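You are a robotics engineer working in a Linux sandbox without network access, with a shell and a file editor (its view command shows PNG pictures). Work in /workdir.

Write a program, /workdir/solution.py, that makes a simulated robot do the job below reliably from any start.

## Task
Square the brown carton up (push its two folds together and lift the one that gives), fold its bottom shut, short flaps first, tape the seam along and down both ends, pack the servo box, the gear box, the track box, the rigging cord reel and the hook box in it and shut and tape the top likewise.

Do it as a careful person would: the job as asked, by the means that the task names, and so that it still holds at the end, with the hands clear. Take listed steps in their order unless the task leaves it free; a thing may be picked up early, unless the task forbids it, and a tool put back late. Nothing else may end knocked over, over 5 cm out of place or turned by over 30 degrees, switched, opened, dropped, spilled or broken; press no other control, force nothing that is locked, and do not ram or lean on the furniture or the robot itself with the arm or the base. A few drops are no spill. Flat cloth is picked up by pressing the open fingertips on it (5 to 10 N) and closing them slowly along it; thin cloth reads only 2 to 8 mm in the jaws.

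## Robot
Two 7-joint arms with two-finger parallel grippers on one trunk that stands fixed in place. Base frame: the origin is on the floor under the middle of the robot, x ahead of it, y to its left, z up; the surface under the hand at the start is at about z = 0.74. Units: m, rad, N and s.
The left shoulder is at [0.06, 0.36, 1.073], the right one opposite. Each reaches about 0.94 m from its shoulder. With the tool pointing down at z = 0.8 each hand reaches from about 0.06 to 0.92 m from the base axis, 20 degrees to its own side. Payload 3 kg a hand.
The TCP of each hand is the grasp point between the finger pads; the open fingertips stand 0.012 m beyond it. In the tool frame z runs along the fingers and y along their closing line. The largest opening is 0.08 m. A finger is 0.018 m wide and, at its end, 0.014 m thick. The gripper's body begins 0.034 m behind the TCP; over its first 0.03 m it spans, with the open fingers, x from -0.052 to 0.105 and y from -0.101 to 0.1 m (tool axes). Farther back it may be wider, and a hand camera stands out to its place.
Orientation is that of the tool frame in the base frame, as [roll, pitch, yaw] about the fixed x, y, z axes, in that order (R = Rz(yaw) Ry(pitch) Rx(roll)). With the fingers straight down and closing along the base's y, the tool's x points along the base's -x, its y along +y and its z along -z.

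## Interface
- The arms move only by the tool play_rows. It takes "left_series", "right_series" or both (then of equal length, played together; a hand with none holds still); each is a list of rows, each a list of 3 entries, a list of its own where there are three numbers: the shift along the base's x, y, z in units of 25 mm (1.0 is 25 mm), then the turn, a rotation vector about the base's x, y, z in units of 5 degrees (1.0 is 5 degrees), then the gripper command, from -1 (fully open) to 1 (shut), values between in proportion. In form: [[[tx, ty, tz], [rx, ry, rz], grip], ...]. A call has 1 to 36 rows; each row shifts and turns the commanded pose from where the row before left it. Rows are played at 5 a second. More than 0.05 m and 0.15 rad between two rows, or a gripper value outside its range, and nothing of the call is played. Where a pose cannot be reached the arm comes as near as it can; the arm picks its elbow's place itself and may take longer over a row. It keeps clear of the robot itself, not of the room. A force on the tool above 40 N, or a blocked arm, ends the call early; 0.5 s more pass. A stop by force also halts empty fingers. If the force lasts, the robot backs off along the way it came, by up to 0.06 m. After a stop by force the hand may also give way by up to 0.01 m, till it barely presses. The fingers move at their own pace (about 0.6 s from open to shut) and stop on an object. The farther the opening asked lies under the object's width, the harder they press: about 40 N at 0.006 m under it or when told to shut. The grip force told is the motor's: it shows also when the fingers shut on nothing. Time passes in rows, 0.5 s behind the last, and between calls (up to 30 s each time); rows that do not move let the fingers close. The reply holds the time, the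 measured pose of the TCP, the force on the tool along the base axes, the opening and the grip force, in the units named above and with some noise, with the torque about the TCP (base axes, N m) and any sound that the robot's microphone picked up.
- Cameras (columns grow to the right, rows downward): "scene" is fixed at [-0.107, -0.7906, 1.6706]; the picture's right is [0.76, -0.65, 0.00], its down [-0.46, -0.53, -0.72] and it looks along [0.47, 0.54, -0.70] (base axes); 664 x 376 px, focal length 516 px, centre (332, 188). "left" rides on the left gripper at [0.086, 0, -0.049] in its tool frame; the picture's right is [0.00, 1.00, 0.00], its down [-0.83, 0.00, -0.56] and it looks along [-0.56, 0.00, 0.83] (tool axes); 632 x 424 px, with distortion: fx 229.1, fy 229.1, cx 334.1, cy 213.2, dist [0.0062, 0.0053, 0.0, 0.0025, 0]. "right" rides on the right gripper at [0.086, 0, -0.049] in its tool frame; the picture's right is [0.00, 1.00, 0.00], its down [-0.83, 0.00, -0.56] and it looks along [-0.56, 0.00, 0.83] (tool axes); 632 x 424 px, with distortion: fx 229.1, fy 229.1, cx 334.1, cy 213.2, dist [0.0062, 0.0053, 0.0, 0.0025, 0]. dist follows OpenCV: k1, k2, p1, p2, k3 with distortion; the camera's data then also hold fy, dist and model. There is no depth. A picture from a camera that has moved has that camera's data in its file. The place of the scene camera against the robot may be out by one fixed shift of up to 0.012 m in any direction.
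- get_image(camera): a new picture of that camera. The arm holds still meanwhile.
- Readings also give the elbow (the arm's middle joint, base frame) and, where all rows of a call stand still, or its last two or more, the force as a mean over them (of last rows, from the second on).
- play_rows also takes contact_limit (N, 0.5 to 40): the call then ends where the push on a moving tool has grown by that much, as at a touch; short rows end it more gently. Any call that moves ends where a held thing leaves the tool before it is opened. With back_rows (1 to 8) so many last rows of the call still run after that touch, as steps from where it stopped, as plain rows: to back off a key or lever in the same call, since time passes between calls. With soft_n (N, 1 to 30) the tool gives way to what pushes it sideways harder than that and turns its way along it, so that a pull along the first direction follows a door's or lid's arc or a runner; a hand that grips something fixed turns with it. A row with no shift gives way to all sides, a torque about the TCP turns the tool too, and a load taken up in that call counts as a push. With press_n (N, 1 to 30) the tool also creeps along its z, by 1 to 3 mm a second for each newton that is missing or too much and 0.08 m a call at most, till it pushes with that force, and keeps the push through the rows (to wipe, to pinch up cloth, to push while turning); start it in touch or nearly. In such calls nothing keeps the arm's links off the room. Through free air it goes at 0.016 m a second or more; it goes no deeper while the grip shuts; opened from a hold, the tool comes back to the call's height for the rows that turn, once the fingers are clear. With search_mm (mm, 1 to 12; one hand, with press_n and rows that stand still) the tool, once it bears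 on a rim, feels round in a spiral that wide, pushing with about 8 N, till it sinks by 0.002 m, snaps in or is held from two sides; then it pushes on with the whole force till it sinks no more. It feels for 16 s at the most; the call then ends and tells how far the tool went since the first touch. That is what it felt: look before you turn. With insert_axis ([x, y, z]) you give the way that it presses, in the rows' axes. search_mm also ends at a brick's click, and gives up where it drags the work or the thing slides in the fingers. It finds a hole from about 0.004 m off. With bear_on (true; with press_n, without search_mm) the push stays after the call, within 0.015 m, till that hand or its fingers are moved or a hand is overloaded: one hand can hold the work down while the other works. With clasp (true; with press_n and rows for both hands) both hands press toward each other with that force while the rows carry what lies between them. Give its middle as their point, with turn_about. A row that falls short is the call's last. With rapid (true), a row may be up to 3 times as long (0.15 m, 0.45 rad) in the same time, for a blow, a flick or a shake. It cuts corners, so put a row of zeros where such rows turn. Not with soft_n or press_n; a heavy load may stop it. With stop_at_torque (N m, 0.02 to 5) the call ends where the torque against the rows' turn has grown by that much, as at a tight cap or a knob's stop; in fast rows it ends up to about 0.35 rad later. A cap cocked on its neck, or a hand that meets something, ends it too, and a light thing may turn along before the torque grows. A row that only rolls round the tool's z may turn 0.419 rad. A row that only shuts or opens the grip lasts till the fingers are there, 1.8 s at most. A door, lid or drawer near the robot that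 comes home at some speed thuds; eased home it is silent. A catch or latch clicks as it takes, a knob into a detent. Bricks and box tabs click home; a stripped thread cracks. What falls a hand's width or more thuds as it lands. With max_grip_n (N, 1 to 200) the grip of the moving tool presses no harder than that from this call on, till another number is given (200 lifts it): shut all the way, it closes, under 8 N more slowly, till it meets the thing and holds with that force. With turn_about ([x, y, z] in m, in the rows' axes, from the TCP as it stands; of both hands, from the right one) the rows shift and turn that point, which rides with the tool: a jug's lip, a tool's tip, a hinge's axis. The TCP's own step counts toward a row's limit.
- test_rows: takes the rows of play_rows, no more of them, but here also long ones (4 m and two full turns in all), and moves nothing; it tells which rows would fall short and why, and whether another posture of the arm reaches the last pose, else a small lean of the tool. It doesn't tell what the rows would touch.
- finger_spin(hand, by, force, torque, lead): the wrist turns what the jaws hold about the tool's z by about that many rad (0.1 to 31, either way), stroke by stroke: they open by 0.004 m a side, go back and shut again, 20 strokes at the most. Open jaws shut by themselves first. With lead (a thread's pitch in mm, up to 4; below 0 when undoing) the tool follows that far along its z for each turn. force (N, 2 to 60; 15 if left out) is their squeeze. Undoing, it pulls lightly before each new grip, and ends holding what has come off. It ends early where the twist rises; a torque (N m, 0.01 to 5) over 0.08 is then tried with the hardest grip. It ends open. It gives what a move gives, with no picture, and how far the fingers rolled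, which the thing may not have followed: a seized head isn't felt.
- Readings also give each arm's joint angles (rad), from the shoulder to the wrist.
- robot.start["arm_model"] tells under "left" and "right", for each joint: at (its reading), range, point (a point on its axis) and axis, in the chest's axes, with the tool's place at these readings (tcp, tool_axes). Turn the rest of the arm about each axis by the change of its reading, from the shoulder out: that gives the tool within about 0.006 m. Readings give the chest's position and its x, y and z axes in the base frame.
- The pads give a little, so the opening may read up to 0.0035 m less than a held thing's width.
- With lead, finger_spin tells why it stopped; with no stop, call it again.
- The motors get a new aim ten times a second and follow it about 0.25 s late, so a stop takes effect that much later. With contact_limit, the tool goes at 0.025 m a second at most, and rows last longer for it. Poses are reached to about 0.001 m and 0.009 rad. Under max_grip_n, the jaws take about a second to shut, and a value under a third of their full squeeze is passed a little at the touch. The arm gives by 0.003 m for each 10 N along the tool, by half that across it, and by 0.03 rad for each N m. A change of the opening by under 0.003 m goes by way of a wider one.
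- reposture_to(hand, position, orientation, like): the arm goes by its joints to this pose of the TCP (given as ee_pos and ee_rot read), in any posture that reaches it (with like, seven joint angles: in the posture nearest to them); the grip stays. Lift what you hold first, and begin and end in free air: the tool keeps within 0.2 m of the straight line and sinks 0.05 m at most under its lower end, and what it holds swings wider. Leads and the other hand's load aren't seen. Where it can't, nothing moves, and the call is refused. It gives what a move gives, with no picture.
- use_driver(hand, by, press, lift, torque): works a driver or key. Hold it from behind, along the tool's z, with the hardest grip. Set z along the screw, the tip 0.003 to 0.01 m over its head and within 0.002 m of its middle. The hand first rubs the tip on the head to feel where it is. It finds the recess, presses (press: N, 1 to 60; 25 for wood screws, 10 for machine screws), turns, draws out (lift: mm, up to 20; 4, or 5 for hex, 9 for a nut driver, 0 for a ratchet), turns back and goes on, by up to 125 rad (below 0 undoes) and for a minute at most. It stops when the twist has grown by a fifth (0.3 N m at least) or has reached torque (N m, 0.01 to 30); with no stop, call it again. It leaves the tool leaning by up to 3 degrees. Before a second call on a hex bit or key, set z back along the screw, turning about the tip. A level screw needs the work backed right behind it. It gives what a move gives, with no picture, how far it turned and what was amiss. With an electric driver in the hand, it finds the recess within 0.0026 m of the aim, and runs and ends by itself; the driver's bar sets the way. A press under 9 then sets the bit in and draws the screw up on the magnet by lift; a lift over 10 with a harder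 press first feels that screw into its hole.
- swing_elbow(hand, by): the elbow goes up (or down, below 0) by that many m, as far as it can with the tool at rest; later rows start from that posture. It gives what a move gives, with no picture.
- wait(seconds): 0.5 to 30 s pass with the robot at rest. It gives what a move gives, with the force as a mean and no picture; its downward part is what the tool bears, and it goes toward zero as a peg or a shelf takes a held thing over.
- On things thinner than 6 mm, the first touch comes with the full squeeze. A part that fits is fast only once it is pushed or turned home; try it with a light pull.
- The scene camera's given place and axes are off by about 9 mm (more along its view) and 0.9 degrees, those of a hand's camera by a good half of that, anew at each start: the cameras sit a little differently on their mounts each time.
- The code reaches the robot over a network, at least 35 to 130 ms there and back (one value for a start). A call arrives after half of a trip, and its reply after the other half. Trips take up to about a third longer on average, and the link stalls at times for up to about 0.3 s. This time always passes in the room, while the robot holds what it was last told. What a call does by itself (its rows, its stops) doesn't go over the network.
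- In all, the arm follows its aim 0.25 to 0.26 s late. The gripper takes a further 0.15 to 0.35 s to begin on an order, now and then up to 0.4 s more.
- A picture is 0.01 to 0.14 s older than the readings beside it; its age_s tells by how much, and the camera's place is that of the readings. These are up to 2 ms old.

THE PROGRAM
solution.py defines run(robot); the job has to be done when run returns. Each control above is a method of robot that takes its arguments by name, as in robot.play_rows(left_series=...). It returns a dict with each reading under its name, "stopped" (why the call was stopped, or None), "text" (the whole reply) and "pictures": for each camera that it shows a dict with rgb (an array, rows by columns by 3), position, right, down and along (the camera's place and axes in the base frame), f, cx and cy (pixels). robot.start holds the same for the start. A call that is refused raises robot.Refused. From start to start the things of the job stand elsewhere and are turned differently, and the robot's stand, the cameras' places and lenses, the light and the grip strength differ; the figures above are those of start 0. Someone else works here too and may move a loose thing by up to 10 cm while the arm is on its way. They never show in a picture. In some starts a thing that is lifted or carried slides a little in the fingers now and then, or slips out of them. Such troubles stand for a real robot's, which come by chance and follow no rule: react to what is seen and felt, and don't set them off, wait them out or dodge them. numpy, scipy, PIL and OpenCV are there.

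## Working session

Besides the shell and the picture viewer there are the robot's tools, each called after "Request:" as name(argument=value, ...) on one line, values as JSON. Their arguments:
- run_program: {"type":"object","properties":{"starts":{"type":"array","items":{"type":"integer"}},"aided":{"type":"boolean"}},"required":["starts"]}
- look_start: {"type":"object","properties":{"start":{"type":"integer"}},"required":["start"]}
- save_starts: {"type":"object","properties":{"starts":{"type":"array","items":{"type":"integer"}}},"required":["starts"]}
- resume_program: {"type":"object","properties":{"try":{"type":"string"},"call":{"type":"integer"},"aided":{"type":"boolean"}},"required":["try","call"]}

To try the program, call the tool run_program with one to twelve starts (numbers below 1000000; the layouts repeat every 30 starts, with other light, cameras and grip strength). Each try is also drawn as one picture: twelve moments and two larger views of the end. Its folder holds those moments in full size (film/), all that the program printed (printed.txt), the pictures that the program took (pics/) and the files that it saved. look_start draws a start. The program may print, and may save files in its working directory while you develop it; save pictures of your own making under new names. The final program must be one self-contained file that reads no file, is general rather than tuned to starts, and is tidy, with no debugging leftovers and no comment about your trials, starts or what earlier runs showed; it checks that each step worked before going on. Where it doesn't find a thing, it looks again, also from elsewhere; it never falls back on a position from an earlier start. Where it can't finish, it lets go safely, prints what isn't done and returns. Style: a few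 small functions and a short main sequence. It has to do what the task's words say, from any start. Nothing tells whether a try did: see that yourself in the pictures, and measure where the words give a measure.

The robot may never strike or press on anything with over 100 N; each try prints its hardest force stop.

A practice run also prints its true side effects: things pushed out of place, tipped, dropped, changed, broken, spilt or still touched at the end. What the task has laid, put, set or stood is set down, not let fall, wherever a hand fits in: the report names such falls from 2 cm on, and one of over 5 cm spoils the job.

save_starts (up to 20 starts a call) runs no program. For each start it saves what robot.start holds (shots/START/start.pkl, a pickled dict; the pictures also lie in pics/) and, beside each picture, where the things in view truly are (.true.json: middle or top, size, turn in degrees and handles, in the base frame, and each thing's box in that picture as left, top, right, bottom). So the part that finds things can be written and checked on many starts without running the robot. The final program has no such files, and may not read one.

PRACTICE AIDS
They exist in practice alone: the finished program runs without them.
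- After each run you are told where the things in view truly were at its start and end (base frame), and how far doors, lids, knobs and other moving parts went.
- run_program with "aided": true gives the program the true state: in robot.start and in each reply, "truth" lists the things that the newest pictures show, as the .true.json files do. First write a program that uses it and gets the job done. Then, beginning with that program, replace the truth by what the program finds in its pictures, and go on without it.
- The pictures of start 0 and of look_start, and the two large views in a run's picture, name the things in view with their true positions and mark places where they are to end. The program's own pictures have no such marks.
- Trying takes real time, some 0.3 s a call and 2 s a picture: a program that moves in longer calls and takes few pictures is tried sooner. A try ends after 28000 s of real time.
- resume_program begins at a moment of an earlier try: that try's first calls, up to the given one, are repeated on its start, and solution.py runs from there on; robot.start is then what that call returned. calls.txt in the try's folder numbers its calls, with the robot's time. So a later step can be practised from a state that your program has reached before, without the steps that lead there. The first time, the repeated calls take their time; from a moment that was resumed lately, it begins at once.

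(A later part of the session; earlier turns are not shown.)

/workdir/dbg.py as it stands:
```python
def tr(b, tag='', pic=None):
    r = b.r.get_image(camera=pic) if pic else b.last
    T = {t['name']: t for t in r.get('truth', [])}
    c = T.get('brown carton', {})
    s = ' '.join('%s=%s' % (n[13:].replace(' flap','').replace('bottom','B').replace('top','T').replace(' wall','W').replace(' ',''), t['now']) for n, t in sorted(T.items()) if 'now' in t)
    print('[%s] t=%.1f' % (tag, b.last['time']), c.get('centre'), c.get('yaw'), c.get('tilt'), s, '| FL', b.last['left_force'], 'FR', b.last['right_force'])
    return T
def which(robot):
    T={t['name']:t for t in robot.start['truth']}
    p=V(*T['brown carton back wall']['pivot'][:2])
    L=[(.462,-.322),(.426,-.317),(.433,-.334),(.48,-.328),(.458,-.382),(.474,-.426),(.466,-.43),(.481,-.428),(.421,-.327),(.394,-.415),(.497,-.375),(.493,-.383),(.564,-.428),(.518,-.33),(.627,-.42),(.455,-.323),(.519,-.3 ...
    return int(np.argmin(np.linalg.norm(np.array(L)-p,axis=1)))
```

```bash
cd /workdir; cat src/c_job.py
```

```text
# ---------------------------------------------------------------- the carton

def square_up(arms, carton):
    """Pushes the folds together, lifts the right one and bends the walls past square so that they rest square."""
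    c, u = carton

    def lifter(along, up, lean=22, roll=12, yaw=0):
        """The right hand with the corner of one fingertip on the right fold."""
        R = rot(Z, -yaw) @ rot(u, roll) @ frame(-Z * cosd(lean) - u * sind(lean), -u)
        return c + u * along + Z * up + np.cross(u, Z) * 0.008 - R @ vec(-0.009, -0.025, TIP), R, jaws(0.05)

    def backer(along, up=0.0145):
        return c + u * along + Z * up, frame(-Z, u), jaws(0.04)

    def opening(angle, depth):
        depth *= np.interp(angle, [8, 14, 20, 40], [1, 0.6, 0.38, 0.13])
        return backer(0.109 - depth - 0.14 * (1 - cosd(angle))), lifter(-0.244 + depth, 0.14 * sind(angle) - 0.001)

    def push():
        return (arms.force('left') - arms.force('right')) @ u / 2

    def raising(angle):
        f, foot = np.interp(angle, [45, 84], [0, 1]), np.interp(angle, [45, 55], [-0.141, -0.21])
        return (backer(foot + 0.2 + max(0.0075, 0.047 - 0.0685 * cosd(angle)), max(0.0145, 0.0685 * sind(angle) - 0.036)),
                lifter(foot - 0.14 * cosd(angle) - 0.0025 + 0.002 * f, 0.14 * sind(angle) - 0.001 - 0.003 * f,
                       22 - 22 * f, 12 + 3 * f, 45 * f))

    def leaning(angle, press):
        """The other fingertip bears on the upper wall, so that the lower one holds on the table."""
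        return lifter(-0.2105 - 0.14 * cosd(angle) + 0.009 * cosd(angle) / sind(angle),
                      0.14 * sind(angle) - 0.001 - press, 0, 10, 45)

    beside = backer(0.113), lifter(-0.248, 0.004)
    arms.pairs([[shifted(p, Z * 0.1) for p in beside]])
    arms.pairs([beside], step=0.02)
    depth = 0.011
    for _ in range(3):
        arms.pairs([opening(2, depth)], step=0.003, still=2)
        dbg(arms, 'pushed %.4f' % depth)
        if push() > 27:
            break
        depth += (29 - push()) / 2000
    arms.pairs([opening(a, depth) for a in (3, 4, 5, 6, 8)], step=0.02, still=2)
    dbg(arms, '8')
    arms.pairs([opening(a, depth) for a in (10, 12, 14, 17, 20, 24)], step=0.02, still=2)
    dbg(arms, '24')
    arms.pairs([opening(a, depth) for a in (28, 32, 36, 40, 45)], step=0.02, still=2)
    dbg(arms, '45')
    arms.pairs([raising(a) for a in (*range(46, 56), *range(58, 89, 2))], step=0.02, still=2)
    dbg(arms, '88')
    arms.move(right=[leaning(88, 0.003)], turn=0.03, still=2)
    dbg(arms, 'hook')
    arms.move([arms.by('left', u * 0.01), arms.by('left', u * 0.03 + Z * 0.04), arms.by('left', u * 0.15 + Z * 0.2)],
              [leaning(92, 0.003), leaning(96, 0.003)], step=0.02)
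    dbg(arms, 'left off')
    arms.move(right=[leaning(a, 0.003) for a in range(99, 136, 3)], step=0.02, still=10)
    dbg(arms, 'over')
    arms.move(right=[leaning(a, 0.001) for a in range(135, 89, -3)], step=0.02, still=2)
    dbg(arms, 'back')
    arms.move(right=[arms.by('right', Z * 0.004 - u * 0.006), arms.by('right', Z * 0.03 - u * 0.03)], step=0.005)
    arms.park()


def clamp(middle, axis, half, line, tilt, camera, gap=-0.003):
    """Both hands' poses on two opposite walls; axis points to the left hand, line rolls the hands about it."""
    poses = []
    for inward in (-axis, axis):
        below = rot(axis, line) @ -Z
        z = inward * cosd(tilt) + below * sind(tilt)
        tips = middle - inward * (half + gap + 0.009 * abs(sind(tilt)))
        poses.append((tips - z * TIP, frame(z, -camera * below), jaws(0.052)))
    return poses


def carry(arms, open_first, way, open_last):
    """Takes the carton between both hands, follows the way and lets go."""
    arms.pairs([[(p + Z * 0.13, frame(-Z, R[:, 0] + R[:, 2] * 0.3 * np.sign(R[2, 0])), g) for p, R, g in open_first],
                [shifted(p, Z * 0.09) for p in open_first], open_first])
    arms.pairs(way[:1], step=0.004, still=2)
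    dbg(arms, 'clamp')
    arms.pairs(way[1:-1], step=0.02)
    dbg(arms, 'carried')
    arms.pairs(way[-1:], step=0.003, still=2)
    dbg(arms, 'down')
    arms.pairs([open_last], step=0.01)
    arms.park()


def upturn(arms, carton, spot):
    """Rolls the lying carton onto its top flaps, with its length along y."""
    c, u = carton
    grasp = Z * 0.015 - np.cross(u, Z) * 0.008

    def poses(roll, lift=0.012, gap=-0.003):
        axis = heading(np.interp(roll, [0, 90], [bearing(u), 90]))
        middle = c + (spot - c) * roll / 90
        middle[2] = TABLE + 0.0735 * cosd(roll) + UPTURNED * sind(roll) + lift
        offset = rot(axis, roll) @ rot(Z, bearing(axis) - bearing(u)) @ grasp
        return clamp(middle + offset, axis, 0.103, roll - 30, 30, 1, gap)

    carry(arms, poses(0, 0, 0.022), [poses(0, 0)] + [poses(a) for a in range(0, 91, 6)] + [poses(90, 0)],
          poses(90, 0, 0.022))


def turn_over(arms, carton, spot):
    """Rolls the carton from its top flaps onto its taped bottom, with its length along x."""
    c, u = carton

    def poses(f, height, roll, gap=-0.002):
        middle = c + (spot - c) * f
        middle[2] = TABLE + height
        return clamp(middle, heading(90 + bearing(u) * (1 - f)), 0.0715, roll, 36 * cosd(roll), -1, gap)

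    way = [poses(f, UPTURNED + 0.055 * f, 0) for f in np.linspace(0, 1, 6)]
    way += [poses(1, np.interp(a, [130, 180], [0.171, 0.125]), a) for a in range(6, 181, 6)]
    way += [poses(1, UPRIGHT + 0.01, 180), poses(1, UPRIGHT + 0.002, 180)]
    carry(arms, poses(0, UPTURNED, 0, 0.02), way, poses(1, UPRIGHT + 0.002, 180, 0.02))


def slide_round(arms, carton, spot, yaw):
    """Pinches a standing long flap and slides the carton to the spot, its length along the given yaw."""
    c, u = carton

    def pinch(f):
        along = heading(bearing(u) + (yaw - bearing(u)) * f)
        p = c + (spot - c) * f + np.cross(along, Z) * 0.0715
        return vec(p[0], p[1], c[2] + 0.095), frame(-Z, -along)

    p, R = pinch(0)
    arms.move(right=[(p + Z * 0.07, R, jaws(0.05)), (p,)])
    arms.squeeze('right', 1)
    dbg(arms, 'pinch %.4f' % arms.opening('right'))
    arms.move(right=[pinch(f) for f in np.linspace(0.1, 1, 10)], step=0.015, turn=0.07, still=2)
    dbg(arms, 'slid')
    arms.squeeze('right', jaws(0.04))
    arms.move(right=[arms.by('right', Z * 0.08)])


def on_flap(hinge, inward, angle, reach, tilt, opening, gap=0.0):
    """Pose with the fingertips on the outside of a flap folded in by angle, reach from its hinge."""
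    z = inward * cosd(tilt) - Z * sind(tilt)
    normal = inward * cosd(angle) - Z * sind(angle)
    tips = hinge + reach * (inward * sind(angle) + Z * cosd(angle))
    tips -= normal * (0.003 + gap + 0.009 * abs(sind(angle - tilt)))
    return tips - z * TIP, frame(z, Z), jaws(opening)


def fold_pair(arms, poses, slow, furthest, gap, seconds):
    """Both hands fold two opposite flaps together and hold them there to set the creases."""
    ready = poses(0, 0.02)
    arms.pairs([[shifted(p, Z * 0.09) for p in poses(0, 0.05)], ready])
    arms.pairs([poses(a, 0) for a in range(0, slow[0], 5)], step=0.008)
    for angle in slow:
        arms.pairs([poses(angle, 0)])
        for _ in range(8):
            if max(np.linalg.norm(arms.force(h)) for h in HANDS) > 21:
                arms.wait(0.5)
    arms.pairs([poses(a, 0) for a in range(slow[-1], furthest, 5)], step=0.008)
    arms.pairs([poses(furthest, gap)], step=0.003, still=2)
    dbg(arms, 'folded', True)
    arms.wait(seconds)
    arms.pairs([poses(a, 0) for a in range(furthest, 19, -10)] + [ready], step=0.015)
    arms.park()


def fold_short_flaps(arms, carton):
    c, u = carton

    def poses(angle, gap):
        reach = np.interp(angle, [0, 60, 90, 135], [0.035, 0.03, 0.027, 0.022])
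        tilt = np.interp(angle, [100, 135], [30, 46])
        return [on_flap(c + out * HALF_LENGTH + Z * 0.0425, -out, angle, reach, tilt, 0.06, gap) for out in (u, -u)]

    fold_pair(arms, poses, [10], 135, -0.0075, 20)


def fold_long_flaps(arms, carton):
    """They wedge on the edges of the short flaps at first, and get past them only slowly."""
    c, u = carton
    side = np.cross(Z, u)

    def poses(angle, gap):
        reach = np.interp(angle, [0, 40, 90], [0.055, 0.05, 0.035])
        return [on_flap(c + out * HALF_WIDTH + Z * 0.046, -out, angle, reach, 40, 0.076, gap) for out in (side, -side)]

    fold_pair(arms, poses, range(12, 39, 2), 90, -0.002, 4)


# ---------------------------------------------------------------- taping

def gun_pose(roller, ahead, lean):
    """Tool pose that puts the roller there, with the handle leaning ahead by lean."""
    x = Z * cosd(lean) + ahead * sind(lean)
    R = frame(np.cross(ahead, Z), x)
    return roller - R @ ROLLER, R


def take_gun(arms, gun):
    c, u = gun
    grasp = c - u * 0.05 - np.cross(Z, u) * 0.016 - Z * 0.002, frame(-Z, -u)
    arms.move(right=[(*shifted(grasp, Z * 0.08), jaws(0.055))])
    arms.move(right=[grasp], step=0.02)
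    arms.squeeze('right', 1)
    arms.move(right=[shifted(grasp, Z * 0.03)], step=0.01)
    arms.move(right=[shifted(grasp, Z * 0.22)], step=0.03)
    dbg(arms, 'gun %.4f %.0fN' % (arms.opening('right'), arms.now['right_finger_force']))
    return grasp


def return_gun(arms, grasp):
    arms.move(right=[shifted(grasp, Z * 0.22), shifted(grasp, Z * 0.015)])
    arms.move(right=[shifted(grasp, Z * 0.001)], step=0.004, still=2)
    dbg(arms, 'gun down')
    arms.squeeze('right', jaws(0.05))
    arms.move(right=[shifted(grasp, Z * 0.2)])


def tape_seam(arms, carton):
    """One strip up the far end, along the seam and down the near end, while the left hand holds the carton."""
    c, u = carton
    top, ahead, side = c + Z * UPRIGHT, -u, np.cross(Z, u)

    def gun(along, up, lean):
        return gun_pose(top + ahead * along + Z * up, ahead, lean)

    def roller():
        p, R = arms.pose('right')
        return p + R @ ROLLER

    def show(tag):
        F = np.column_stack([ahead, side, Z])
        log('   ', tag, ((roller() - top) @ F).round(4), 'F', (arms.force('right') @ F + Z * 4.2).round(1),
            'T %.2f' % (vec(*arms.now['right_wrist_torque']) @ side), arms.opening('right'), arms.heard)

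    def bear_on_wall(inward, give):
        """The torque on the wrist tells the roller's force more finely than the force reading does."""
        free = vec(*arms.now['right_wrist_torque']) @ side
        lever = np.cross(roller() - arms.pose('right')[0], -inward) @ side
        force = 0
        for _ in range(6):
            arms.move(right=[arms.by('right', inward * (4.6 - force) * give)], step=0.003, still=1)
            force = (vec(*arms.now['right_wrist_torque']) @ side - free) / lever
            show('bear %.1f' % force)
            if force > 4:
                break

    def roll_on_top(along, lean):
        goal = top + ahead * along
        goal[2] = roller()[2]
        arms.move(right=[gun_pose(goal, ahead, lean)], step=0.005, press_n=8, insert_axis=[0, 0, -1])
        show('top')

    def astride(up):
        return top + ahead * 0.07 + Z * (up + TIP), frame(-Z, ahead), jaws(0.056)

    def sideways(up):
        return shifted(on_flap(top + u * 0.02 + side * HALF_WIDTH - Z * 0.003, -side, 90, 0.025, 45, 0.06), Z * up)

    arms.move([astride(0.09), astride(0.045)], [gun_pose(top - side * 0.22 + Z * 0.1, ahead, 50),
                                                gun_pose(top - side * 0.2 + u * 0.07 + Z * 0.07, ahead, 10)])
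    arms.move([astride(-0.005)], step=0.005, still=2)
    dbg(arms, 'astride', True)
    arms.move(right=[gun(-0.13, 0.05, 5), gun(-0.128, -0.055, 5), gun(-0.12, -0.055, 5)], step=0.025, still=2)
    bear_on_wall(ahead, 0.0014)
    arms.move(right=[arms.by('right', Z * 0.052)], step=0.005)
    show('far')
    arms.move(right=[gun(-0.117, 0, 5), gun(-0.113, 0.014, 8), gun(-0.102, 0.02, 10), gun(-0.095, 0.016, 10)], step=0.006)
    arms.move(right=[()], still=9, press_n=8, insert_axis=[0, 0, -1])
    roll_on_top(-0.07, 10)
    arms.move([astride(0.04)], step=0.01)
    arms.move([astride(0.08), shifted(astride(0.13), side * 0.22), shifted(sideways(0.1), side * 0.15)])
    roll_on_top(0.085, 20)
    arms.move([sideways(0.06), sideways(0.01)])
    arms.move([sideways(-0.005)], step=0.004, still=2)
    dbg(arms, 'sideways', True)
    roll_on_top(0.097, 20)
    arms.move(right=[arms.by('right', Z * 0.005)], step=0.004, still=1)
    arms.aim['right'] = arms.pose('right')
    arms.move(right=[gun(0.112, 0.014, 25), gun(0.125, 0.006, 54), gun(0.12, -0.007, 54)], step=0.006, turn=0.1, still=2)
    show('corner')
    bear_on_wall(u, 0.0008)
    for _ in range(6):
        arms.move(right=[arms.by('right', -Z * 0.008)], step=0.005)
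        show('near')
    p, R = arms.aim['right']
    for lean in (50, 46, 42, 38, 34):
        arms.move(right=[gun_pose(p + R @ ROLLER, ahead, lean)], step=0.005)
        show('lean %d' % lean)
    arms.move(right=[arms.by('right', ahead * 0.02)], step=0.004)
    arms.move(right=[gun(0.14, 0.06, 25)], step=0.02)
    arms.move([sideways(0.03)], step=0.01)
    arms.move([shifted(sideways(0.15), side * 0.15)], [gun_pose(top - side * 0.22 + Z * 0.1, ahead, 50)])
    show('away')


# ---------------------------------------------------------------- packing

def pack(arms, good, size, slot):
    c, u = good
    R = frame(-Z, u)
    grasp = vec(c[0], c[1], BOARD + size[2] - 0.005)
    arms.move([(grasp + Z * 0.07, R, jaws(size[1] + 0.026))])
    arms.move([(grasp,)], step=0.02)
    arms.squeeze('left', 1)
    arms.move([(vec(c[0], c[1], slot[2] + 0.08),)], step=0.03)
    dbg(arms, 'good %.4f' % arms.opening('left'))
    arms.move([(slot + Z * 0.08, frame(-Z, Y))], step=0.03)
    arms.move([(slot,)], step=0.015, still=1)
    dbg(arms, 'slot')
    arms.squeeze('left', jaws(size[1] + 0.008))
    arms.move([(slot + Z * 0.08,)])
```

```bash
cd /workdir; cat src/d_main.py src/b_truth.py src/dbg.py
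```

```text
GOODS = {'gear box': ((0.056, 0.05, 0.024), (0, 0.033)),
         'servo box': ((0.062, 0.044, 0.026), (0, -0.031)),
         'track box': ((0.084, 0.036, 0.028), (-0.05, 0)),
         'hook box': ((0.07, 0.034, 0.03), (0.05, -0.026)),
         'rigging cord reel': ((0.044, 0.044, 0.028), (0.048, 0.037))}


def shut(arms, eyes, carton, spot, gun):
    carton = eyes.locate('right', 'open', carton)
    fold_short_flaps(arms, carton)
    carton = eyes.locate('right', 'half', carton)
    slide_round(arms, carton, spot, 25)
    carton = eyes.locate('right', 'half', (vec(*spot[:2], carton[0][2]), heading(25)))
    fold_long_flaps(arms, carton)
    gun = eyes.locate('right', 'gun', gun)
    grasp = take_gun(arms, gun)
    carton = eyes.locate('left', 'roof', carton)
    tape_seam(arms, carton)
    return_gun(arms, grasp)
    arms.park()
    return eyes.locate('right', 'shut', carton)


def job(arms, eyes, stage=0):
    arms.park()
    leaflet = eyes.locate('right', 'leaflet', (vec(0.72, -0.2, TABLE), Y))
    foot = leaflet[0]
    spot = vec(np.clip(0.485, foot[0] - 0.255, foot[0] - 0.17), foot[1] + 0.06, TABLE)
    gun = vec(foot[0] - 0.19, foot[1] - 0.29, BOARD + 0.029), X
    carton = vec(*spot[:2], TABLE + UPTURNED), Y
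    if stage < 1:
        carton = eyes.locate('right', 'flat', (foot + vec(-0.19, 0.085, 0), Y))
        square_up(arms, carton)
        carton = eyes.locate('right', 'tube', (carton[0] - carton[1] * 0.11, carton[1]))
        upturn(arms, carton, spot - Y * 0.03)
    if stage < 2:
        carton = shut(arms, eyes, (vec(spot[0], spot[1] - 0.03, TABLE + UPTURNED), Y), spot, gun)
        turn_over(arms, carton, spot - Y * 0.02)
    carton = vec(spot[0], spot[1] - 0.02, TABLE + UPRIGHT), X
    if stage < 3:
        for name, (size, (along, across)) in GOODS.items():
            carton = eyes.locate('left', 'open', carton)
            good = eyes.locate('left', name, (vec(foot[0] - 0.21, foot[1] + 0.315, BOARD), Y))
            c, u = carton
            pack(arms, good, size, c + u * along + np.cross(Z, u) * across + Z * 0.088)
        carton = eyes.locate('left', 'open', carton)
        arms.park()
    if stage < 4:
        carton = eyes.locate('right', 'open', carton)
        slide_round(arms, carton, spot - Y * 0.03, 90)
    shut(arms, eyes, (vec(spot[0], spot[1] - 0.03, TABLE + UPRIGHT), Y), spot, gun)
    arms.park()


def run(robot):
    arms = Arms(robot)
    try:
        job(arms, Eyes(arms), STAGE)
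    except Trouble as trouble:
        log('TROUBLE', trouble)
        dbg(arms, 'end', True)
class Eyes:
    def __init__(self,arms): self.arms=arms; self.n=0
    def shoot(self,hand,target,height):
        R=rot(Y,20)@DOWN; cam=target+Z*height-X*height*.22
        p=self.arms.aim[hand][0]; q=cam-R@vec(.086,0,-.049)
        self.arms.one(hand,[(vec(p[0],p[1],max(p[2],min(q[2],1.06))),None,-1),(q,R)],still=1)
        r=self.arms.robot.get_image(camera=hand); self.T=truth(r); return r['pictures'][hand]
    def locate(self,hand,kind,prior):
        c,u=prior
        target,h={'leaflet':(c-X*.07,.44),'flat':(c-u*.07,.36),'tube':(c+Z*.146,.27),'gun':(c,.28)}.get(kind,(c+Z*.116,.22) if kind in('open','half') else (c+Z*.05,.27) if kind in('roof','shut') else (c,.27))
        pic=self.shoot(hand,target,h)
        try: pose=true_pose(self.T,kind,prior)
        except KeyError:
            if kind!='leaflet': raise Trouble('no '+kind)
            self.shoot(hand,target+X*.1-Y*.05,h); pose=true_pose(self.T,kind,prior)
        self.n+=1
        import pickle
        pickle.dump(dict(kind=kind,hand=hand,prior=prior,true=pose,T=self.T,pic={k:(cv2.imencode('.png',v)[1] if k=='rgb' else v) for k,v in pic.items()}),open('look%02d.pkl'%self.n,'wb'))
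        log('LOOK',kind,pose[0],round(bearing(pose[1])),'moved',(pose[0]-c)[:2],' '.join('%s=%.0f'%(n[0]+n.split()[1][0].upper(),t['now']) for n,t in sorted(self.T.items()) if 'now' in t and abs(t['now'])>3) if kind in('tube','half','roof','shut') else '')
        return pose


np.set_printoptions(precision=4, suppress=True, linewidth=160)
_log=open('log.txt','w')
def log(*a): print(*a,file=_log,flush=True)
def truth(r): return {t['name'].replace('brown carton ',''): t for t in r.get('truth', [])}
def dbg_move(arms):
    extra=[l[:200] for l in arms.now['text'].split('\n') if not l.startswith(('time','left_','right_','chest','left joints','right joints','stops so','heard: rip'))]
    if extra or arms.now['stopped']: log('  TXT t=%.0f'%arms.now['time'],extra,arms.now['stopped'] or '')
def dbg(arms,tag,flaps=False):
    T=truth(arms.now); c=T.get('brown carton',{})
    s=' '.join('%s=%.0f'%(n[0]+n.split()[1][0].upper(),t['now']) for n,t in sorted(T.items()) if 'now' in t and (flaps and abs(t['now'])>3 or n=='right wall'))
    log('[%s] t=%.0f'%(tag,arms.now['time']),c.get('centre',''),c.get('yaw',''),c.get('tilt',''),s,'L',arms.now['left_force'],'R',arms.now['right_force'])
def true_pose(T,kind,prior):
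    c0,u0=prior; c0=c0.copy()
    if kind in('flat','tube','open','half','roof','shut'):
        t=T['brown carton']; u=heading(t['yaw']); c=vec(*t['centre'])
        if kind not in('flat','tube'):
            if 'inside' in T: c=vec(*T['inside']['top'])
            else: c=min((c+s*np.cross(Z,u)*.0715 for s in(1,-1)),key=lambda q:np.linalg.norm((q-c0)[:2]))
    else:
        t=T[{'gun':'red tape gun'}.get(kind,kind)]; u=heading(t['yaw']); c=vec(*t['centre'])
        if 'reel' in kind: u=u0
        if kind=='leaflet': u=u*np.sign(u[1]); c=c-np.cross(u,Z)*.0965
    c[2]=c0[2]
    return c,u*np.sign(u@u0)
```

```bash
cd /workdir; for s in 20 12 26 9; do d=runs/044_start$s; echo "== $d"; tail -8 $(find $d -name log.txt) | cut -c1-400; done; ls runs/044_start20 runs/044_start20/*|head -50
```

```text
== runs/044_start20
[back] t=45 [0.611, -0.299, 0.742] -87.0 0 rW=90 L [0.8, 0.7, 0.0] R [0.4, 0.1, 0.4]
LOOK tube [ 0.611 -0.299  0.74 ] 93 moved [-0.0028  0.0019] bW=96 lW=84 rW=84
[clamp] t=62 [0.611, -0.3, 0.742] -87.0 0 rW=90 L [-0.8, 7.3, 0.8] R [1.0, -6.6, 0.1]
[carried] t=66 [0.478, -0.245, 0.87] -91.0 90 rW=90 L [-0.4, 6.6, 0.5] R [0.2, -6.9, 0.3]
[down] t=68 [0.478, -0.245, 0.858] -91.0 90 rW=90 L [0.4, 7.9, 0.1] R [-0.4, -8.2, -1.0]
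  TXT t=72 ['left hand out of reach, approached as far as the arm can: row 6 (row 6: joint 7 at its end (1 is at the shoulder); short by 0.022 m and 0.0 rad)'] 
TROUBLE the left hand fell short
[end] t=72 [0.477, -0.245, 0.856] -90.0 90 bW=90 lW=90 rW=90 L [0.4, 0.1, 0.4] R [0.7, -0.2, 1.0]
== runs/044_start12
[back] t=42 [0.585, -0.298, 0.742] -98.0 0  L [0.0, -0.8, 0.2] R [-0.1, -1.4, 1.8]
LOOK tube [ 0.585 -0.298  0.74 ] 82 moved [-0.0018  0.0016] bW=96 lW=84 rW=84
[clamp] t=60 [0.585, -0.297, 0.742] -98.0 0 rW=90 L [0.6, 5.5, -0.8] R [-0.8, -5.6, 0.0]
[carried] t=64 [0.468, -0.242, 0.872] -90.0 91 rW=90 L [0.2, 5.9, 0.0] R [0.4, -6.6, -0.2]
[down] t=66 [0.467, -0.243, 0.86] -90.0 91 rW=90 L [-0.9, 6.1, 1.5] R [0.0, -6.8, -0.1]
  TXT t=76 ['the left forearm leant on something, up to 78 N', 'stopped in row 24 (left hand): the arm was blocked (forearm on something outside); the commanded pose is now the measured one'] stopped in row 24 (left hand): the arm was blocked (forearm on something outside); the commanded pose is now the measured one
TROUBLE stopped in row 24 (left hand): the arm was blocked (forearm on something outside); the commanded pose is now the measured one
[end] t=76 [0.466, -0.242, 0.856] -89.0 90 bW=91 rW=89 L [-0.4, -0.1, 0.6] R [1.0, -0.1, 0.5]
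== runs/044_start26
[hook] t=32 [0.546, -0.146, 0.742] -74.0 0 rW=84 L [-4.0, 11.2, 2.7] R [1.9, -8.7, 9.5]
[left off] t=36 [0.546, -0.146, 0.742] -74.0 0 rW=93 L [0.3, 0.6, 0.6] R [-2.2, -1.5, 13.3]
[over] t=41 [0.553, -0.161, 0.742] -74.0 0 rW=135 L [-0.3, 0.2, 0.1] R [0.6, -4.5, 18.7]
[back] t=45 [0.551, -0.164, 0.742] -75.0 0 rW=97 L [-0.1, -0.5, 0.4] R [-2.4, 0.2, 7.2]
LOOK tube [ 0.551 -0.164  0.74 ] 105 moved [ 0.0055 -0.0157] bW=94 lW=86 rW=86
  TXT t=61 ['stopped in row 22 (right hand): the force on the tool passed its limit at 40 N (the readings are from after the stop); the commanded pose is now the measured one'] stopped in row 22 (right hand): the force on the tool passed its limit at 40 N (the readings are from after the stop); the commanded pose is now the measured one
TROUBLE stopped in row 22 (right hand): the force on the tool passed its limit at 40 N (the readings are from after the stop); the commanded pose is now the measured one
[end] t=61 [0.551, -0.164, 0.742] -75.0 0 bW=94 lW=86 rW=86 L [0.6, 1.3, 0.9] R [-0.4, 0.2, 3.4]
== runs/044_start9
LOOK leaflet [ 0.6535 -0.275   0.74  ] 90 moved [-0.0665 -0.075 ] 
LOOK flat [ 0.436 -0.179  0.74 ] 80 moved [-0.0275  0.011 ] 
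  TXT t=12 ['stopped in row 5 (left hand): the force on the tool passed its limit at 40 N (the readings are from after the stop); the commanded pose is now the measured one'] stopped in row 5 (left hand): the force on the tool passed its limit at 40 N (the readings are from after the stop); the commanded pose is now the measured one
TROUBLE stopped in row 5 (left hand): the force on the tool passed its limit at 40 N (the readings are from after the stop); the commanded pose is now the measured one
[end] t=12 [0.436, -0.179, 0.742] -100.0 0 bW=178 rW=2 L [1.0, 0.2, 0.7] R [0.2, -0.3, 0.3]
runs/044_start20/calls.txt
runs/044_start20/film.png
runs/044_start20/log.txt
runs/044_start20/look01.pkl
runs/044_start20/look02.pkl
runs/044_start20/look03.pkl
runs/044_start20/printed.txt
runs/044_start20/solution.py

runs/044_start20:
calls.txt
film
film.png
log.txt
look01.pkl
look02.pkl
look03.pkl
pics
printed.txt
solution.py

runs/044_start20/film:
00_0s.png
01_6s.png
02_14s.png
03_19s.png
04_29s.png
05_35s.png
06_47s.png
07_54s.png
08_59s.png
09_66s.png
10_72s.png
11_72s.png

runs/044_start20/pics:
000_left.json
000_left.png
000_right.json
000_right.png
000_scene.json
000_scene.png
003_right.json
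003_right.png
006_right.json
006_right.png
008_right.json
008_right.png
031_right.json
031_right.png
```

```bash
cd /workdir; for s in 14; do d=runs/044_start$s; echo "== $d"; cat $(find $d -name log.txt) | cut -c1-300; done
```

```text
== runs/044_start14
LOOK leaflet [ 0.7535 -0.275   0.74  ] 90 moved [ 0.0335 -0.075 ] 
LOOK flat [ 0.56 -0.19  0.74] 106 moved [-0.0035  0.    ] 
[pushed 0.0110] t=14 [0.562, -0.193, 0.742] -74.0 0  L [-8.9, 21.5, 8.3] R [6.5, -18.9, 0.4]
[pushed 0.0147] t=15 [0.562, -0.193, 0.742] -75.0 0  L [-12.5, 29.3, 10.9] R [10.4, -26.5, 1.2]
[8] t=17 [0.563, -0.194, 0.742] -74.0 0  L [-12.1, 30.2, 10.2] R [10.6, -26.7, 3.0]
[24] t=20 [0.565, -0.204, 0.742] -74.0 0  L [-2.0, 8.2, 0.5] R [2.3, -6.8, 0.9]
[45] t=22 [0.572, -0.232, 0.742] -74.0 0  L [-1.4, 4.0, -0.3] R [1.0, -3.4, 1.0]
[88] t=28 [0.594, -0.305, 0.742] -74.0 0  L [-1.4, 5.6, 0.7] R [0.5, -6.8, 2.5]
[hook] t=29 [0.594, -0.305, 0.742] -74.0 0  L [-2.1, 5.8, 0.7] R [1.9, -5.2, 2.5]
[left off] t=33 [0.591, -0.301, 0.742] -73.0 0  L [-0.2, 0.1, 0.1] R [-0.4, -1.2, 2.4]
[over] t=38 [0.59, -0.298, 0.742] -73.0 0  L [0.0, -0.1, -0.7] R [-0.8, -1.5, 6.6]
[back] t=42 [0.59, -0.296, 0.742] -73.0 0  L [-0.6, -1.0, -0.4] R [0.5, 0.3, 0.4]
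LOOK tube [ 0.59  -0.296  0.74 ] 107 moved [-0.0003 -0.0003] bW=95 lW=85 rW=85
[clamp] t=60 [0.589, -0.293, 0.742] -72.0 0 rW=88 L [-1.8, 4.2, 1.6] R [2.1, -4.4, 0.4]
[carried] t=63 [0.425, -0.245, 0.871] -91.0 92 rW=91 L [0.1, 6.4, -0.3] R [0.8, -6.4, -0.3]
[down] t=65 [0.426, -0.245, 0.858] -91.0 91 rW=90 L [-0.6, 5.2, 2.1] R [0.1, -5.3, 0.7]
LOOK open [ 0.497 -0.245  0.856] 90 moved [-0.0015  0.    ] 
[folded] t=88 [0.424, -0.245, 0.856] -91.0 90 bW=89 lB=134 lW=91 rB=135 rW=91 L [1.2, -8.1, 8.7] R [-0.8, 8.7, 7.8]
LOOK half [ 0.496 -0.246  0.856] 89 moved [-0.001 -0.001] bW=90 lB=81 lW=90 rB=81 rW=90
[pinch 0.0031] t=125 [0.425, -0.236, 0.856] -91.0 90 rW=87 L [-1.3, 1.1, -0.2] R [-0.5, -0.7, -0.1]
[slid] t=130 [0.478, -0.147, 0.856] -155.0 90 rW=87 L [0.5, -0.5, 0.0] R [-0.1, -0.3, 0.4]
LOOK half [ 0.508 -0.212  0.856] 25 moved [0.0095 0.003 ] bW=93 lB=81 lW=87 rB=81 rW=87
[folded] t=156 [0.476, -0.149, 0.856] -156.0 90 bB=86 bW=90 fB=84 lB=89 lW=90 rB=89 rW=90 L [0.1, -3.9, 8.5] R [-0.9, 1.5, 7.3]
LOOK gun [ 0.569 -0.548  0.775] 0 moved [0.0055 0.017 ] 
[gun 0.0220 45N] t=180 [0.476, -0.149, 0.856] -155.0 90 rW=89 L [-1.0, 0.1, -0.3] R [-0.4, 0.4, -4.3]
  TXT t=184 ['left hand out of reach, approached as far as the arm can: row 12 (row 12: the arm is stretched; short by 0.013 m and 0.017 rad)'] 
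LOOK roof [ 0.506 -0.214  0.856] 25 moved [-0.002 -0.002] bB=48 bW=91 fB=48 lB=87 lW=89 rB=87 rW=89
[astride] t=191 [0.482, -0.166, 0.856] -154.0 90 bB=87 bW=91 fB=75 lB=89 lW=89 rB=90 rW=89 L [-0.4, 0.8, 17.6] R [0.3, -0.2, -4.4]
    bear 1.5 [-0.1162 -0.0029 -0.0539] F [-1.3  0.1 -0.3] T -0.17 0.022 
    bear 3.7 [-0.1154 -0.0027 -0.0533] F [-3.7  0.9  0.4] T -0.60 0.022 
    bear 4.6 [-0.1154 -0.0026 -0.0532] F [-4.7 -0.4 -0.2] T -0.77 0.022 
    far [-0.1135 -0.0021 -0.0018] F [-3.3 -0.4  2.4] T -0.58 0.022 
    top [-0.0744 -0.0001  0.002 ] F [-8.   0.4  4.6] T -1.60 0.0252 
    top [ 0.0971 -0.0004 -0.084 ] F [-0.7 -0.1 -0.2] T 0.15 0.0219 
[sideways] t=227 [0.252, -0.235, 0.813] -151.0 76 bB=51 bW=90 fB=48 lB=87 lW=90 L [-0.4, 0.6, 0.0] R [0.1, -0.6, -3.5]
    top [ 0.0963 -0.0005 -0.0878] F [-0.1 -0.2 -0.3] T 0.21 0.0219 
    corner [ 0.1216 -0.0012 -0.0071] F [0.5 0.6 0.3] T 0.32 0.0219 
    bear 0.0 [ 0.1172 -0.0004 -0.0069] F [0.5 0.6 0.4] T 0.32 0.0219 
    bear -0.0 [ 0.1136 -0.0001 -0.0068] F [-0.8 -0.   0.7] T 0.32 0.0219 
    bear -0.3 [ 0.1096 -0.0006 -0.0072] F [ 0.4 -0.   0.1] T 0.29 0.0219 
    bear 0.1 [ 0.1054 -0.0001 -0.0075] F [-0.9 -0.3 -0.9] T 0.34 0.0219 
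    bear -0.1 [ 0.1029  0.0001 -0.0069] F [-0.2 -0.1  0. ] T 0.31 0.0219 
    bear 0.1 [ 0.0984  0.0001 -0.0069] F [-0.5 -0.   1.4] T 0.34 0.0219 
    near [ 0.0985 -0.0007 -0.0147] F [-0.8  0.1  0.5] T 0.31 0.0219 
    near [ 0.0987 -0.0003 -0.0226] F [-0.4  0.6 -1. ] T 0.30 0.0219 
    near [ 0.0986 -0.0007 -0.0306] F [1.2 0.2 1.5] T 0.27 0.0219 
    near [ 0.0987 -0.0005 -0.0393] F [0.  0.2 0.7] T 0.34 0.0219 
    near [ 0.0988 -0.0005 -0.047 ] F [ 0.5  0.1 -0.3] T 0.31 0.0219 
    near [ 0.0987 -0.0006 -0.0549] F [-0.1 -0.4  0.4] T 0.32 0.0219 
    lean 50 [ 0.0978  0.0005 -0.0537] F [-1.2  0.7 -0.1] T 0.33 0.0219 
    lean 46 [ 0.0975  0.0004 -0.0535] F [-0.3 -0.7  0.4] T 0.25 0.0219 
    lean 42 [ 0.0977  0.0004 -0.0539] F [-1.3 -0.2  0.1] T 0.27 0.0219 
    lean 38 [ 0.0984 -0.001  -0.0543] F [-0.6  0.1  0.6] T 0.26 0.0219 
    lean 34 [ 0.0982  0.0004 -0.0547] F [-0.8 -0.  -0.3] T 0.25 0.0219 
    away [ 0.0027 -0.219   0.0983] F [-0.   1.2 -0.2] T 0.30 0.0219 
[gun down] t=272 [0.248, -0.229, 0.813] -159.0 81  L [0.7, -0.5, 0.0] R [0.3, -1.6, -0.4]
LOOK shut [ 0.244 -0.297  0.856] 21 moved [-0.262 -0.083] bB=49 bW=90 fB=47 lB=87 lW=90
[clamp] t=293 [0.238, -0.224, 0.811] -158.0 81 rW=90 L [1.0, 0.7, 0.4] R [0.6, 0.3, 0.5]
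  TXT t=300 ['the left upper arm leant on something, up to 24 N', 'stopped in row 22 (left hand): the arm was blocked (upper arm on something outside); the commanded pose is now the measured one'] stopped in row 22 (left hand): the arm was blocked (upper arm on something outside); the commanded pose
TROUBLE stopped in row 22 (left hand): the arm was blocked (upper arm on something outside); the commanded pose is now the measured one
[end] t=300 [0.24, -0.222, 0.813] -160.0 82 bB=48 bW=90 lB=86 lW=90 L [-0.5, 0.2, -0.1] R [-0.4, 0.0, -0.3]
```

```bash
cd /workdir; for s in 28; do d=runs/044_start$s; echo "== $d"; cat $(find $d -name log.txt) | cut -c1-200 | sed -n '/gun 0/,$p'; done
```

```text
== runs/044_start28
[gun 0.0219 40N] t=186 [0.463, -0.016, 0.856] -155.0 90 rW=89 L [0.2, 1.2, 0.2] R [0.0, -0.9, -3.2]
LOOK roof [ 0.493 -0.081  0.856] 25 moved [-0.001 -0.002] bB=46 bW=91 fB=49 lB=87 lW=89 rB=87 rW=89
[astride] t=196 [0.463, -0.016, 0.856] -155.0 90 bB=90 bW=90 fB=90 lB=90 rB=90 rW=90 L [0.3, -0.4, 12.3] R [0.8, -1.3, -4.0]
    bear 1.1 [-0.1172 -0.0009 -0.0535] F [-1.4  0.2  0.8] T -0.12 0.0219 
    bear 3.8 [-0.1164 -0.0016 -0.0524] F [-4.2  1.2  0.6] T -0.65 0.0219 
    bear 3.9 [-0.1161 -0.0017 -0.0523] F [-3.8  1.3  0.3] T -0.67 0.0219 
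    bear 4.8 [-0.1161 -0.0016 -0.0524] F [-5.1  0.2  0.7] T -0.85 0.0219 
    far [-0.1126 -0.0018  0.0002] F [-3.3 -0.1  2.1] T -0.41 0.0219 heard: rip, rip
    top [-0.0716 -0.0001  0.0097] F [-1.2  1.6  6.7] T -0.05 0.0219 heard: rip
    top [ 0.0845 -0.0003  0.0098] F [-1.   0.5  7.5] T -0.23 0.0219 heard: rip, rip, rip, rip, ripheard: rip
[sideways] t=234 [0.463, -0.016, 0.856] -155.0 90 bB=90 bW=90 fB=90 lB=90 lW=90 rB=90 rW=90 L [-0.7, 0.9, 15.2] R [0.9, 1.0, 0.7]
    top [0.0997 0.     0.0094] F [1.3 0.2 6.5] T 0.22 0.0219 
    corner [ 0.1193 -0.0005 -0.0071] F [-0.1 -0.2  0.2] T 0.30 0.0219 
    bear 0.1 [ 0.1151 -0.0009 -0.0069] F [0.5 0.7 0.5] T 0.31 0.0219 
    bear 1.8 [ 0.1133 -0.0009 -0.0084] F [ 1.1 -0.6  0.6] T 0.54 0.0219 
    bear 3.7 [ 0.1132 -0.0006 -0.0092] F [ 4.6 -0.4  0.7] T 0.80 0.0219 heard: rip
    bear 4.1 [ 0.1128 -0.     -0.0101] F [ 3.5 -0.2  1. ] T 0.86 0.0219 
    near [ 0.1126 -0.0011 -0.0176] F [ 6.  -0.3  0.3] T 0.88 0.0219 
    near [ 0.1123 -0.0007 -0.0256] F [4.4 0.7 0.8] T 0.86 0.0219 heard: rip
    near [ 0.1128 -0.001  -0.0337] F [ 3.4  0.9 -0.4] T 0.86 0.0219 
    near [ 0.1121 -0.0011 -0.0412] F [ 4.1 -0.2  1.9] T 0.83 0.0219 heard: rip
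    near [ 0.1125 -0.0002 -0.0495] F [4.  0.6 0.2] T 0.77 0.0219 
    near [ 0.1124 -0.001  -0.0574] F [ 5.2 -1.   0.8] T 0.87 0.0219 
    lean 50 [ 0.1124 -0.0009 -0.0567] F [ 2.7  0.2 -0.1] T 0.82 0.0219 
    lean 46 [ 0.1121 -0.0013 -0.0572] F [ 4.7 -1.   0.9] T 1.00 0.0219 
  TXT t=257 ['heard: snap'] 
    lean 42 [ 0.1132 -0.0008 -0.0572] F [4.9 0.8 0.2] T 0.87 0.0221 heard: snap
    lean 38 [ 0.1135 -0.0012 -0.0574] F [ 3.7 -0.3 -1.8] T 0.97 0.0221 
    lean 34 [ 0.1134 -0.0016 -0.0556] F [ 9.2 -1.   5.7] T 0.85 0.0222 
    away [-0.0013 -0.2208  0.1004] F [0.7 0.1 0.4] T 0.23 0.0221 
[gun down] t=273 [0.463, -0.015, 0.856] -155.0 90  L [0.5, 0.5, 0.3] R [-2.0, -0.2, 0.3]
LOOK shut [ 0.494 -0.08   0.856] 25 moved [0.001 0.001] bB=90 bW=90 fB=90 lB=90 lW=90 rB=90 rW=90
[clamp] t=296 [0.464, -0.015, 0.856] -155.0 90 rW=90 L [-3.8, 5.9, 1.7] R [2.3, -5.2, -0.4]
[carried] t=305 [0.486, -0.028, 0.792] 0.0 90 rW=90 L [1.3, 6.7, -0.5] R [-0.3, -6.5, -0.9]
[down] t=307 [0.486, -0.028, 0.787] 1.0 90 rW=90 L [0.4, 7.0, 4.5] R [-0.4, -6.4, 4.6]
LOOK open [ 0.487  -0.101   0.7875] 1 moved [ 0.0024 -0.0006] 
LOOK gear box [0.455 0.145 0.746] 85 moved [ 0.0104 -0.0296] 
[good 0.0493] t=328 [0.486, -0.03, 0.787] 1.0 90 rW=90 L [-0.1, 1.0, -0.3] R [-0.3, 0.1, 0.1]
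[slot] t=332 [0.486, -0.03, 0.787] 1.0 90 rW=90 L [-0.1, -0.2, -0.5] R [-0.7, 0.2, -0.3]
  TXT t=335 ['heard: thud'] 
LOOK open [ 0.487  -0.101   0.7875] 1 moved [0. 0.] 
LOOK servo box [0.455 0.245 0.746] 94 moved [0.0104 0.0704] 
[good 0.0436] t=351 [0.486, -0.03, 0.787] 1.0 90  L [0.5, 0.3, -0.5] R [0.8, -0.5, -0.2]
[slot] t=356 [0.486, -0.03, 0.787] 1.0 90 rW=90 L [0.3, -0.1, 0.3] R [-0.1, 0.3, -0.3]
  TXT t=358 ['heard: thud'] 
LOOK open [ 0.487  -0.101   0.7875] 1 moved [0. 0.] 
LOOK track box [0.365 0.237 0.746] 87 moved [-0.0796  0.0624] 
[good 0.0356] t=375 [0.486, -0.03, 0.787] 1.0 90  L [-0.3, 0.5, -0.5] R [0.0, -0.1, 0.0]
[slot] t=380 [0.486, -0.03, 0.787] 1.0 90  L [-0.1, 0.1, -0.8] R [0.2, -0.4, -0.1]
  TXT t=382 ['heard: thud'] 
LOOK open [ 0.487  -0.101   0.7875] 1 moved [0. 0.] 
LOOK hook box [0.542 0.18  0.746] 96 moved [0.0974 0.0054] 
[good 0.0338] t=398 [0.486, -0.03, 0.787] 1.0 90 rW=90 L [0.7, 0.0, 0.5] R [0.1, 0.4, -0.7]
[slot] t=403 [0.486, -0.03, 0.787] 1.0 90 rW=90 L [0.1, 0.4, 0.0] R [0.1, 0.2, 0.6]
  TXT t=405 ['heard: thud'] 
LOOK open [ 0.487  -0.101   0.7875] 1 moved [0. 0.] 
LOOK rigging cord reel [0.365 0.135 0.746] 90 moved [-0.0796 -0.0396] 
[good 0.0433] t=421 [0.486, -0.03, 0.787] 1.0 90  L [0.1, -0.1, 0.0] R [-0.2, 0.5, -0.8]
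[slot] t=426 [0.486, -0.03, 0.787] 1.0 90 rW=90 L [-0.3, 0.4, -0.5] R [-0.3, 0.1, 0.3]
  TXT t=427 ['heard: thud'] 
LOOK open [ 0.487  -0.101   0.7875] 1 moved [0. 0.] 
LOOK open [ 0.487  -0.101   0.7875] 1 moved [0. 0.] 
[pinch 0.0031] t=443 [0.486, -0.03, 0.787] 1.0 90 rW=90 L [0.9, -0.2, 0.2] R [0.2, 1.6, 0.1]
[slid] t=450 [0.414, -0.114, 0.787] 90.0 90 rW=90 L [0.9, 0.7, -0.1] R [-1.2, 0.8, 0.4]
LOOK open [ 0.486  -0.114   0.7875] 90 moved [ 0.0014 -0.0036] 
[folded] t=472 [0.414, -0.113, 0.787] 90.0 90 bW=90 lB=90 lT=134 lW=90 rB=90 rT=134 rW=90 L [1.5, -9.3, 6.9] R [-1.2, 10.1, 9.3]
LOOK half [ 0.486  -0.113   0.7875] 90 moved [0.    0.001] bB=90 bW=90 lB=90 lT=81 lW=90 rT=81 rW=90
[pinch 0.0031] t=510 [0.414, -0.113, 0.787] 90.0 90 rW=90 L [-0.7, 0.2, 0.1] R [-0.5, -0.3, 0.3]
[slid] t=515 [0.456, -0.017, 0.787] 26.0 90 rW=90 L [0.1, 0.4, -0.1] R [0.1, 0.9, 2.7]
LOOK half [ 0.487  -0.082   0.7875] 26 moved [ 0.0024 -0.0016] bB=90 bW=90 lT=81 lW=90 rB=90 rT=81 rW=90
[folded] t=542 [0.456, -0.017, 0.787] 26.0 90 bB=90 bT=86 bW=90 fB=90 fT=81 lT=89 lW=90 rT=89 rW=90 L [3.2, -4.1, 9.1] R [-0.6, 4.0, 8.5]
LOOK gun [ 0.453 -0.402  0.775] 15 moved [-0.0116  0.0284] 
[gun 0.0216 39N] t=566 [0.456, -0.017, 0.787] 26.0 90  L [-0.2, 0.1, 0.8] R [0.0, 0.6, -4.2]
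LOOK roof [ 0.487  -0.081   0.7875] 26 moved [0.    0.001] bT=49 bW=90 fT=46 lT=87 lW=90 rT=87 rW=90
[astride] t=577 [0.456, -0.017, 0.787] 26.0 90 bB=90 bT=88 bW=90 fB=90 fT=89 lB=90 lT=90 lW=90 L [1.4, -0.6, 10.9] R [0.5, -0.1, -4.2]
    bear 0.3 [-0.1174 -0.0034 -0.0556] F [-1.  -0.7  0.3] T 0.05 0.0216 
    bear 3.3 [-0.1169 -0.0035 -0.0547] F [-4.4  0.2 -0.1] T -0.53 0.0216 
    bear 4.1 [-0.1163 -0.0038 -0.0556] F [-5.5  0.2  0.2] T -0.69 0.0216 heard: rip
  TXT t=588 ['heard: snap, rip, rip'] 
    far [-0.1147 -0.0036 -0.0038] F [-3.9  0.1  2.4] T -0.60 0.0216 heard: snap, rip, rip
    top [-0.0685  0.0009  0.0087] F [-1.1 -0.2  8.1] T -0.03 0.0216 heard: rip
    top [ 0.0831 -0.0021  0.0085] F [-0.4 -0.2  8.1] T -0.13 0.0216 heard: rip, rip, rip, rip, ripheard: rip
[sideways] t=614 [0.455, -0.017, 0.787] 26.0 90 bB=90 bT=90 fB=90 fT=90 lT=90 rB=90 rT=90 rW=90 L [-1.4, 1.3, 12.6] R [-0.3, 0.0, 4.6]
    top [ 0.1034 -0.0002  0.0057] F [2.4 0.3 2.4] T 0.48 0.0216 
    corner [ 0.1206  0.0015 -0.0078] F [0.9 0.1 0.5] T 0.29 0.0216 
    bear 0.1 [ 0.116   0.0012 -0.0075] F [-0.9 -0.3  0.5] T 0.30 0.0216 
    bear 0.9 [ 0.1129  0.0008 -0.0077] F [1.  1.3 0.9] T 0.41 0.0216 
    bear 3.4 [ 0.1123  0.0016 -0.0089] F [2.3 0.3 0.4] T 0.76 0.0216 
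    bear 4.4 [ 0.1124  0.0014 -0.0101] F [4.7 0.6 0.5] T 0.89 0.0216 heard: rip
    near [ 0.1123  0.0013 -0.0181] F [3.9 1.3 0.4] T 0.84 0.0216 
    near [ 0.1121  0.0012 -0.0259] F [ 4.2 -0.5  1.2] T 0.82 0.0216 heard: rip
    near [ 0.1122  0.0017 -0.0335] F [ 4.6 -0.2 -0.1] T 0.84 0.0216 
    near [ 0.1121  0.0013 -0.0414] F [ 3.4 -0.3  0.5] T 0.79 0.0216 
    near [ 0.1119  0.0017 -0.0489] F [ 3.4 -0.8 -0.8] T 0.78 0.0216 heard: rip
  TXT t=633 ['heard: snap, rip'] 
    near [ 0.1119  0.0012 -0.0569] F [ 3.4 -0.4  0.9] T 0.77 0.0216 heard: snap, rip
    lean 50 [ 0.112   0.0018 -0.0577] F [ 2.9 -0.3  0.4] T 0.83 0.0216 heard: rip
    lean 46 [ 0.1121  0.0016 -0.0574] F [ 3.4  0.2 -0.6] T 0.87 0.0216 
  TXT t=637 ['heard: snap'] 
    lean 42 [ 0.1123  0.0016 -0.0569] F [ 5.5 -0.3  0.5] T 0.85 0.0216 heard: snap
    lean 38 [ 0.1142  0.0015 -0.0572] F [ 6.7 -0.8  1.7] T 0.99 0.0222 
    lean 34 [ 0.1137  0.0019 -0.0559] F [ 8.4 -0.7  2.1] T 1.07 0.0222 
    away [-0.0001 -0.2163  0.0998] F [0.5 0.3 0.1] T 0.30 0.0221 
[gun down] t=653 [0.456, -0.017, 0.787] 26.0 90  L [0.0, 0.3, 0.0] R [-0.1, -0.2, -3.2]
LOOK shut [ 0.488  -0.081   0.7875] 26 moved [0.001 0.   ] bB=90 bT=90 bW=90 fB=90 fT=90 lT=90 lW=90 rT=90 rW=90
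```

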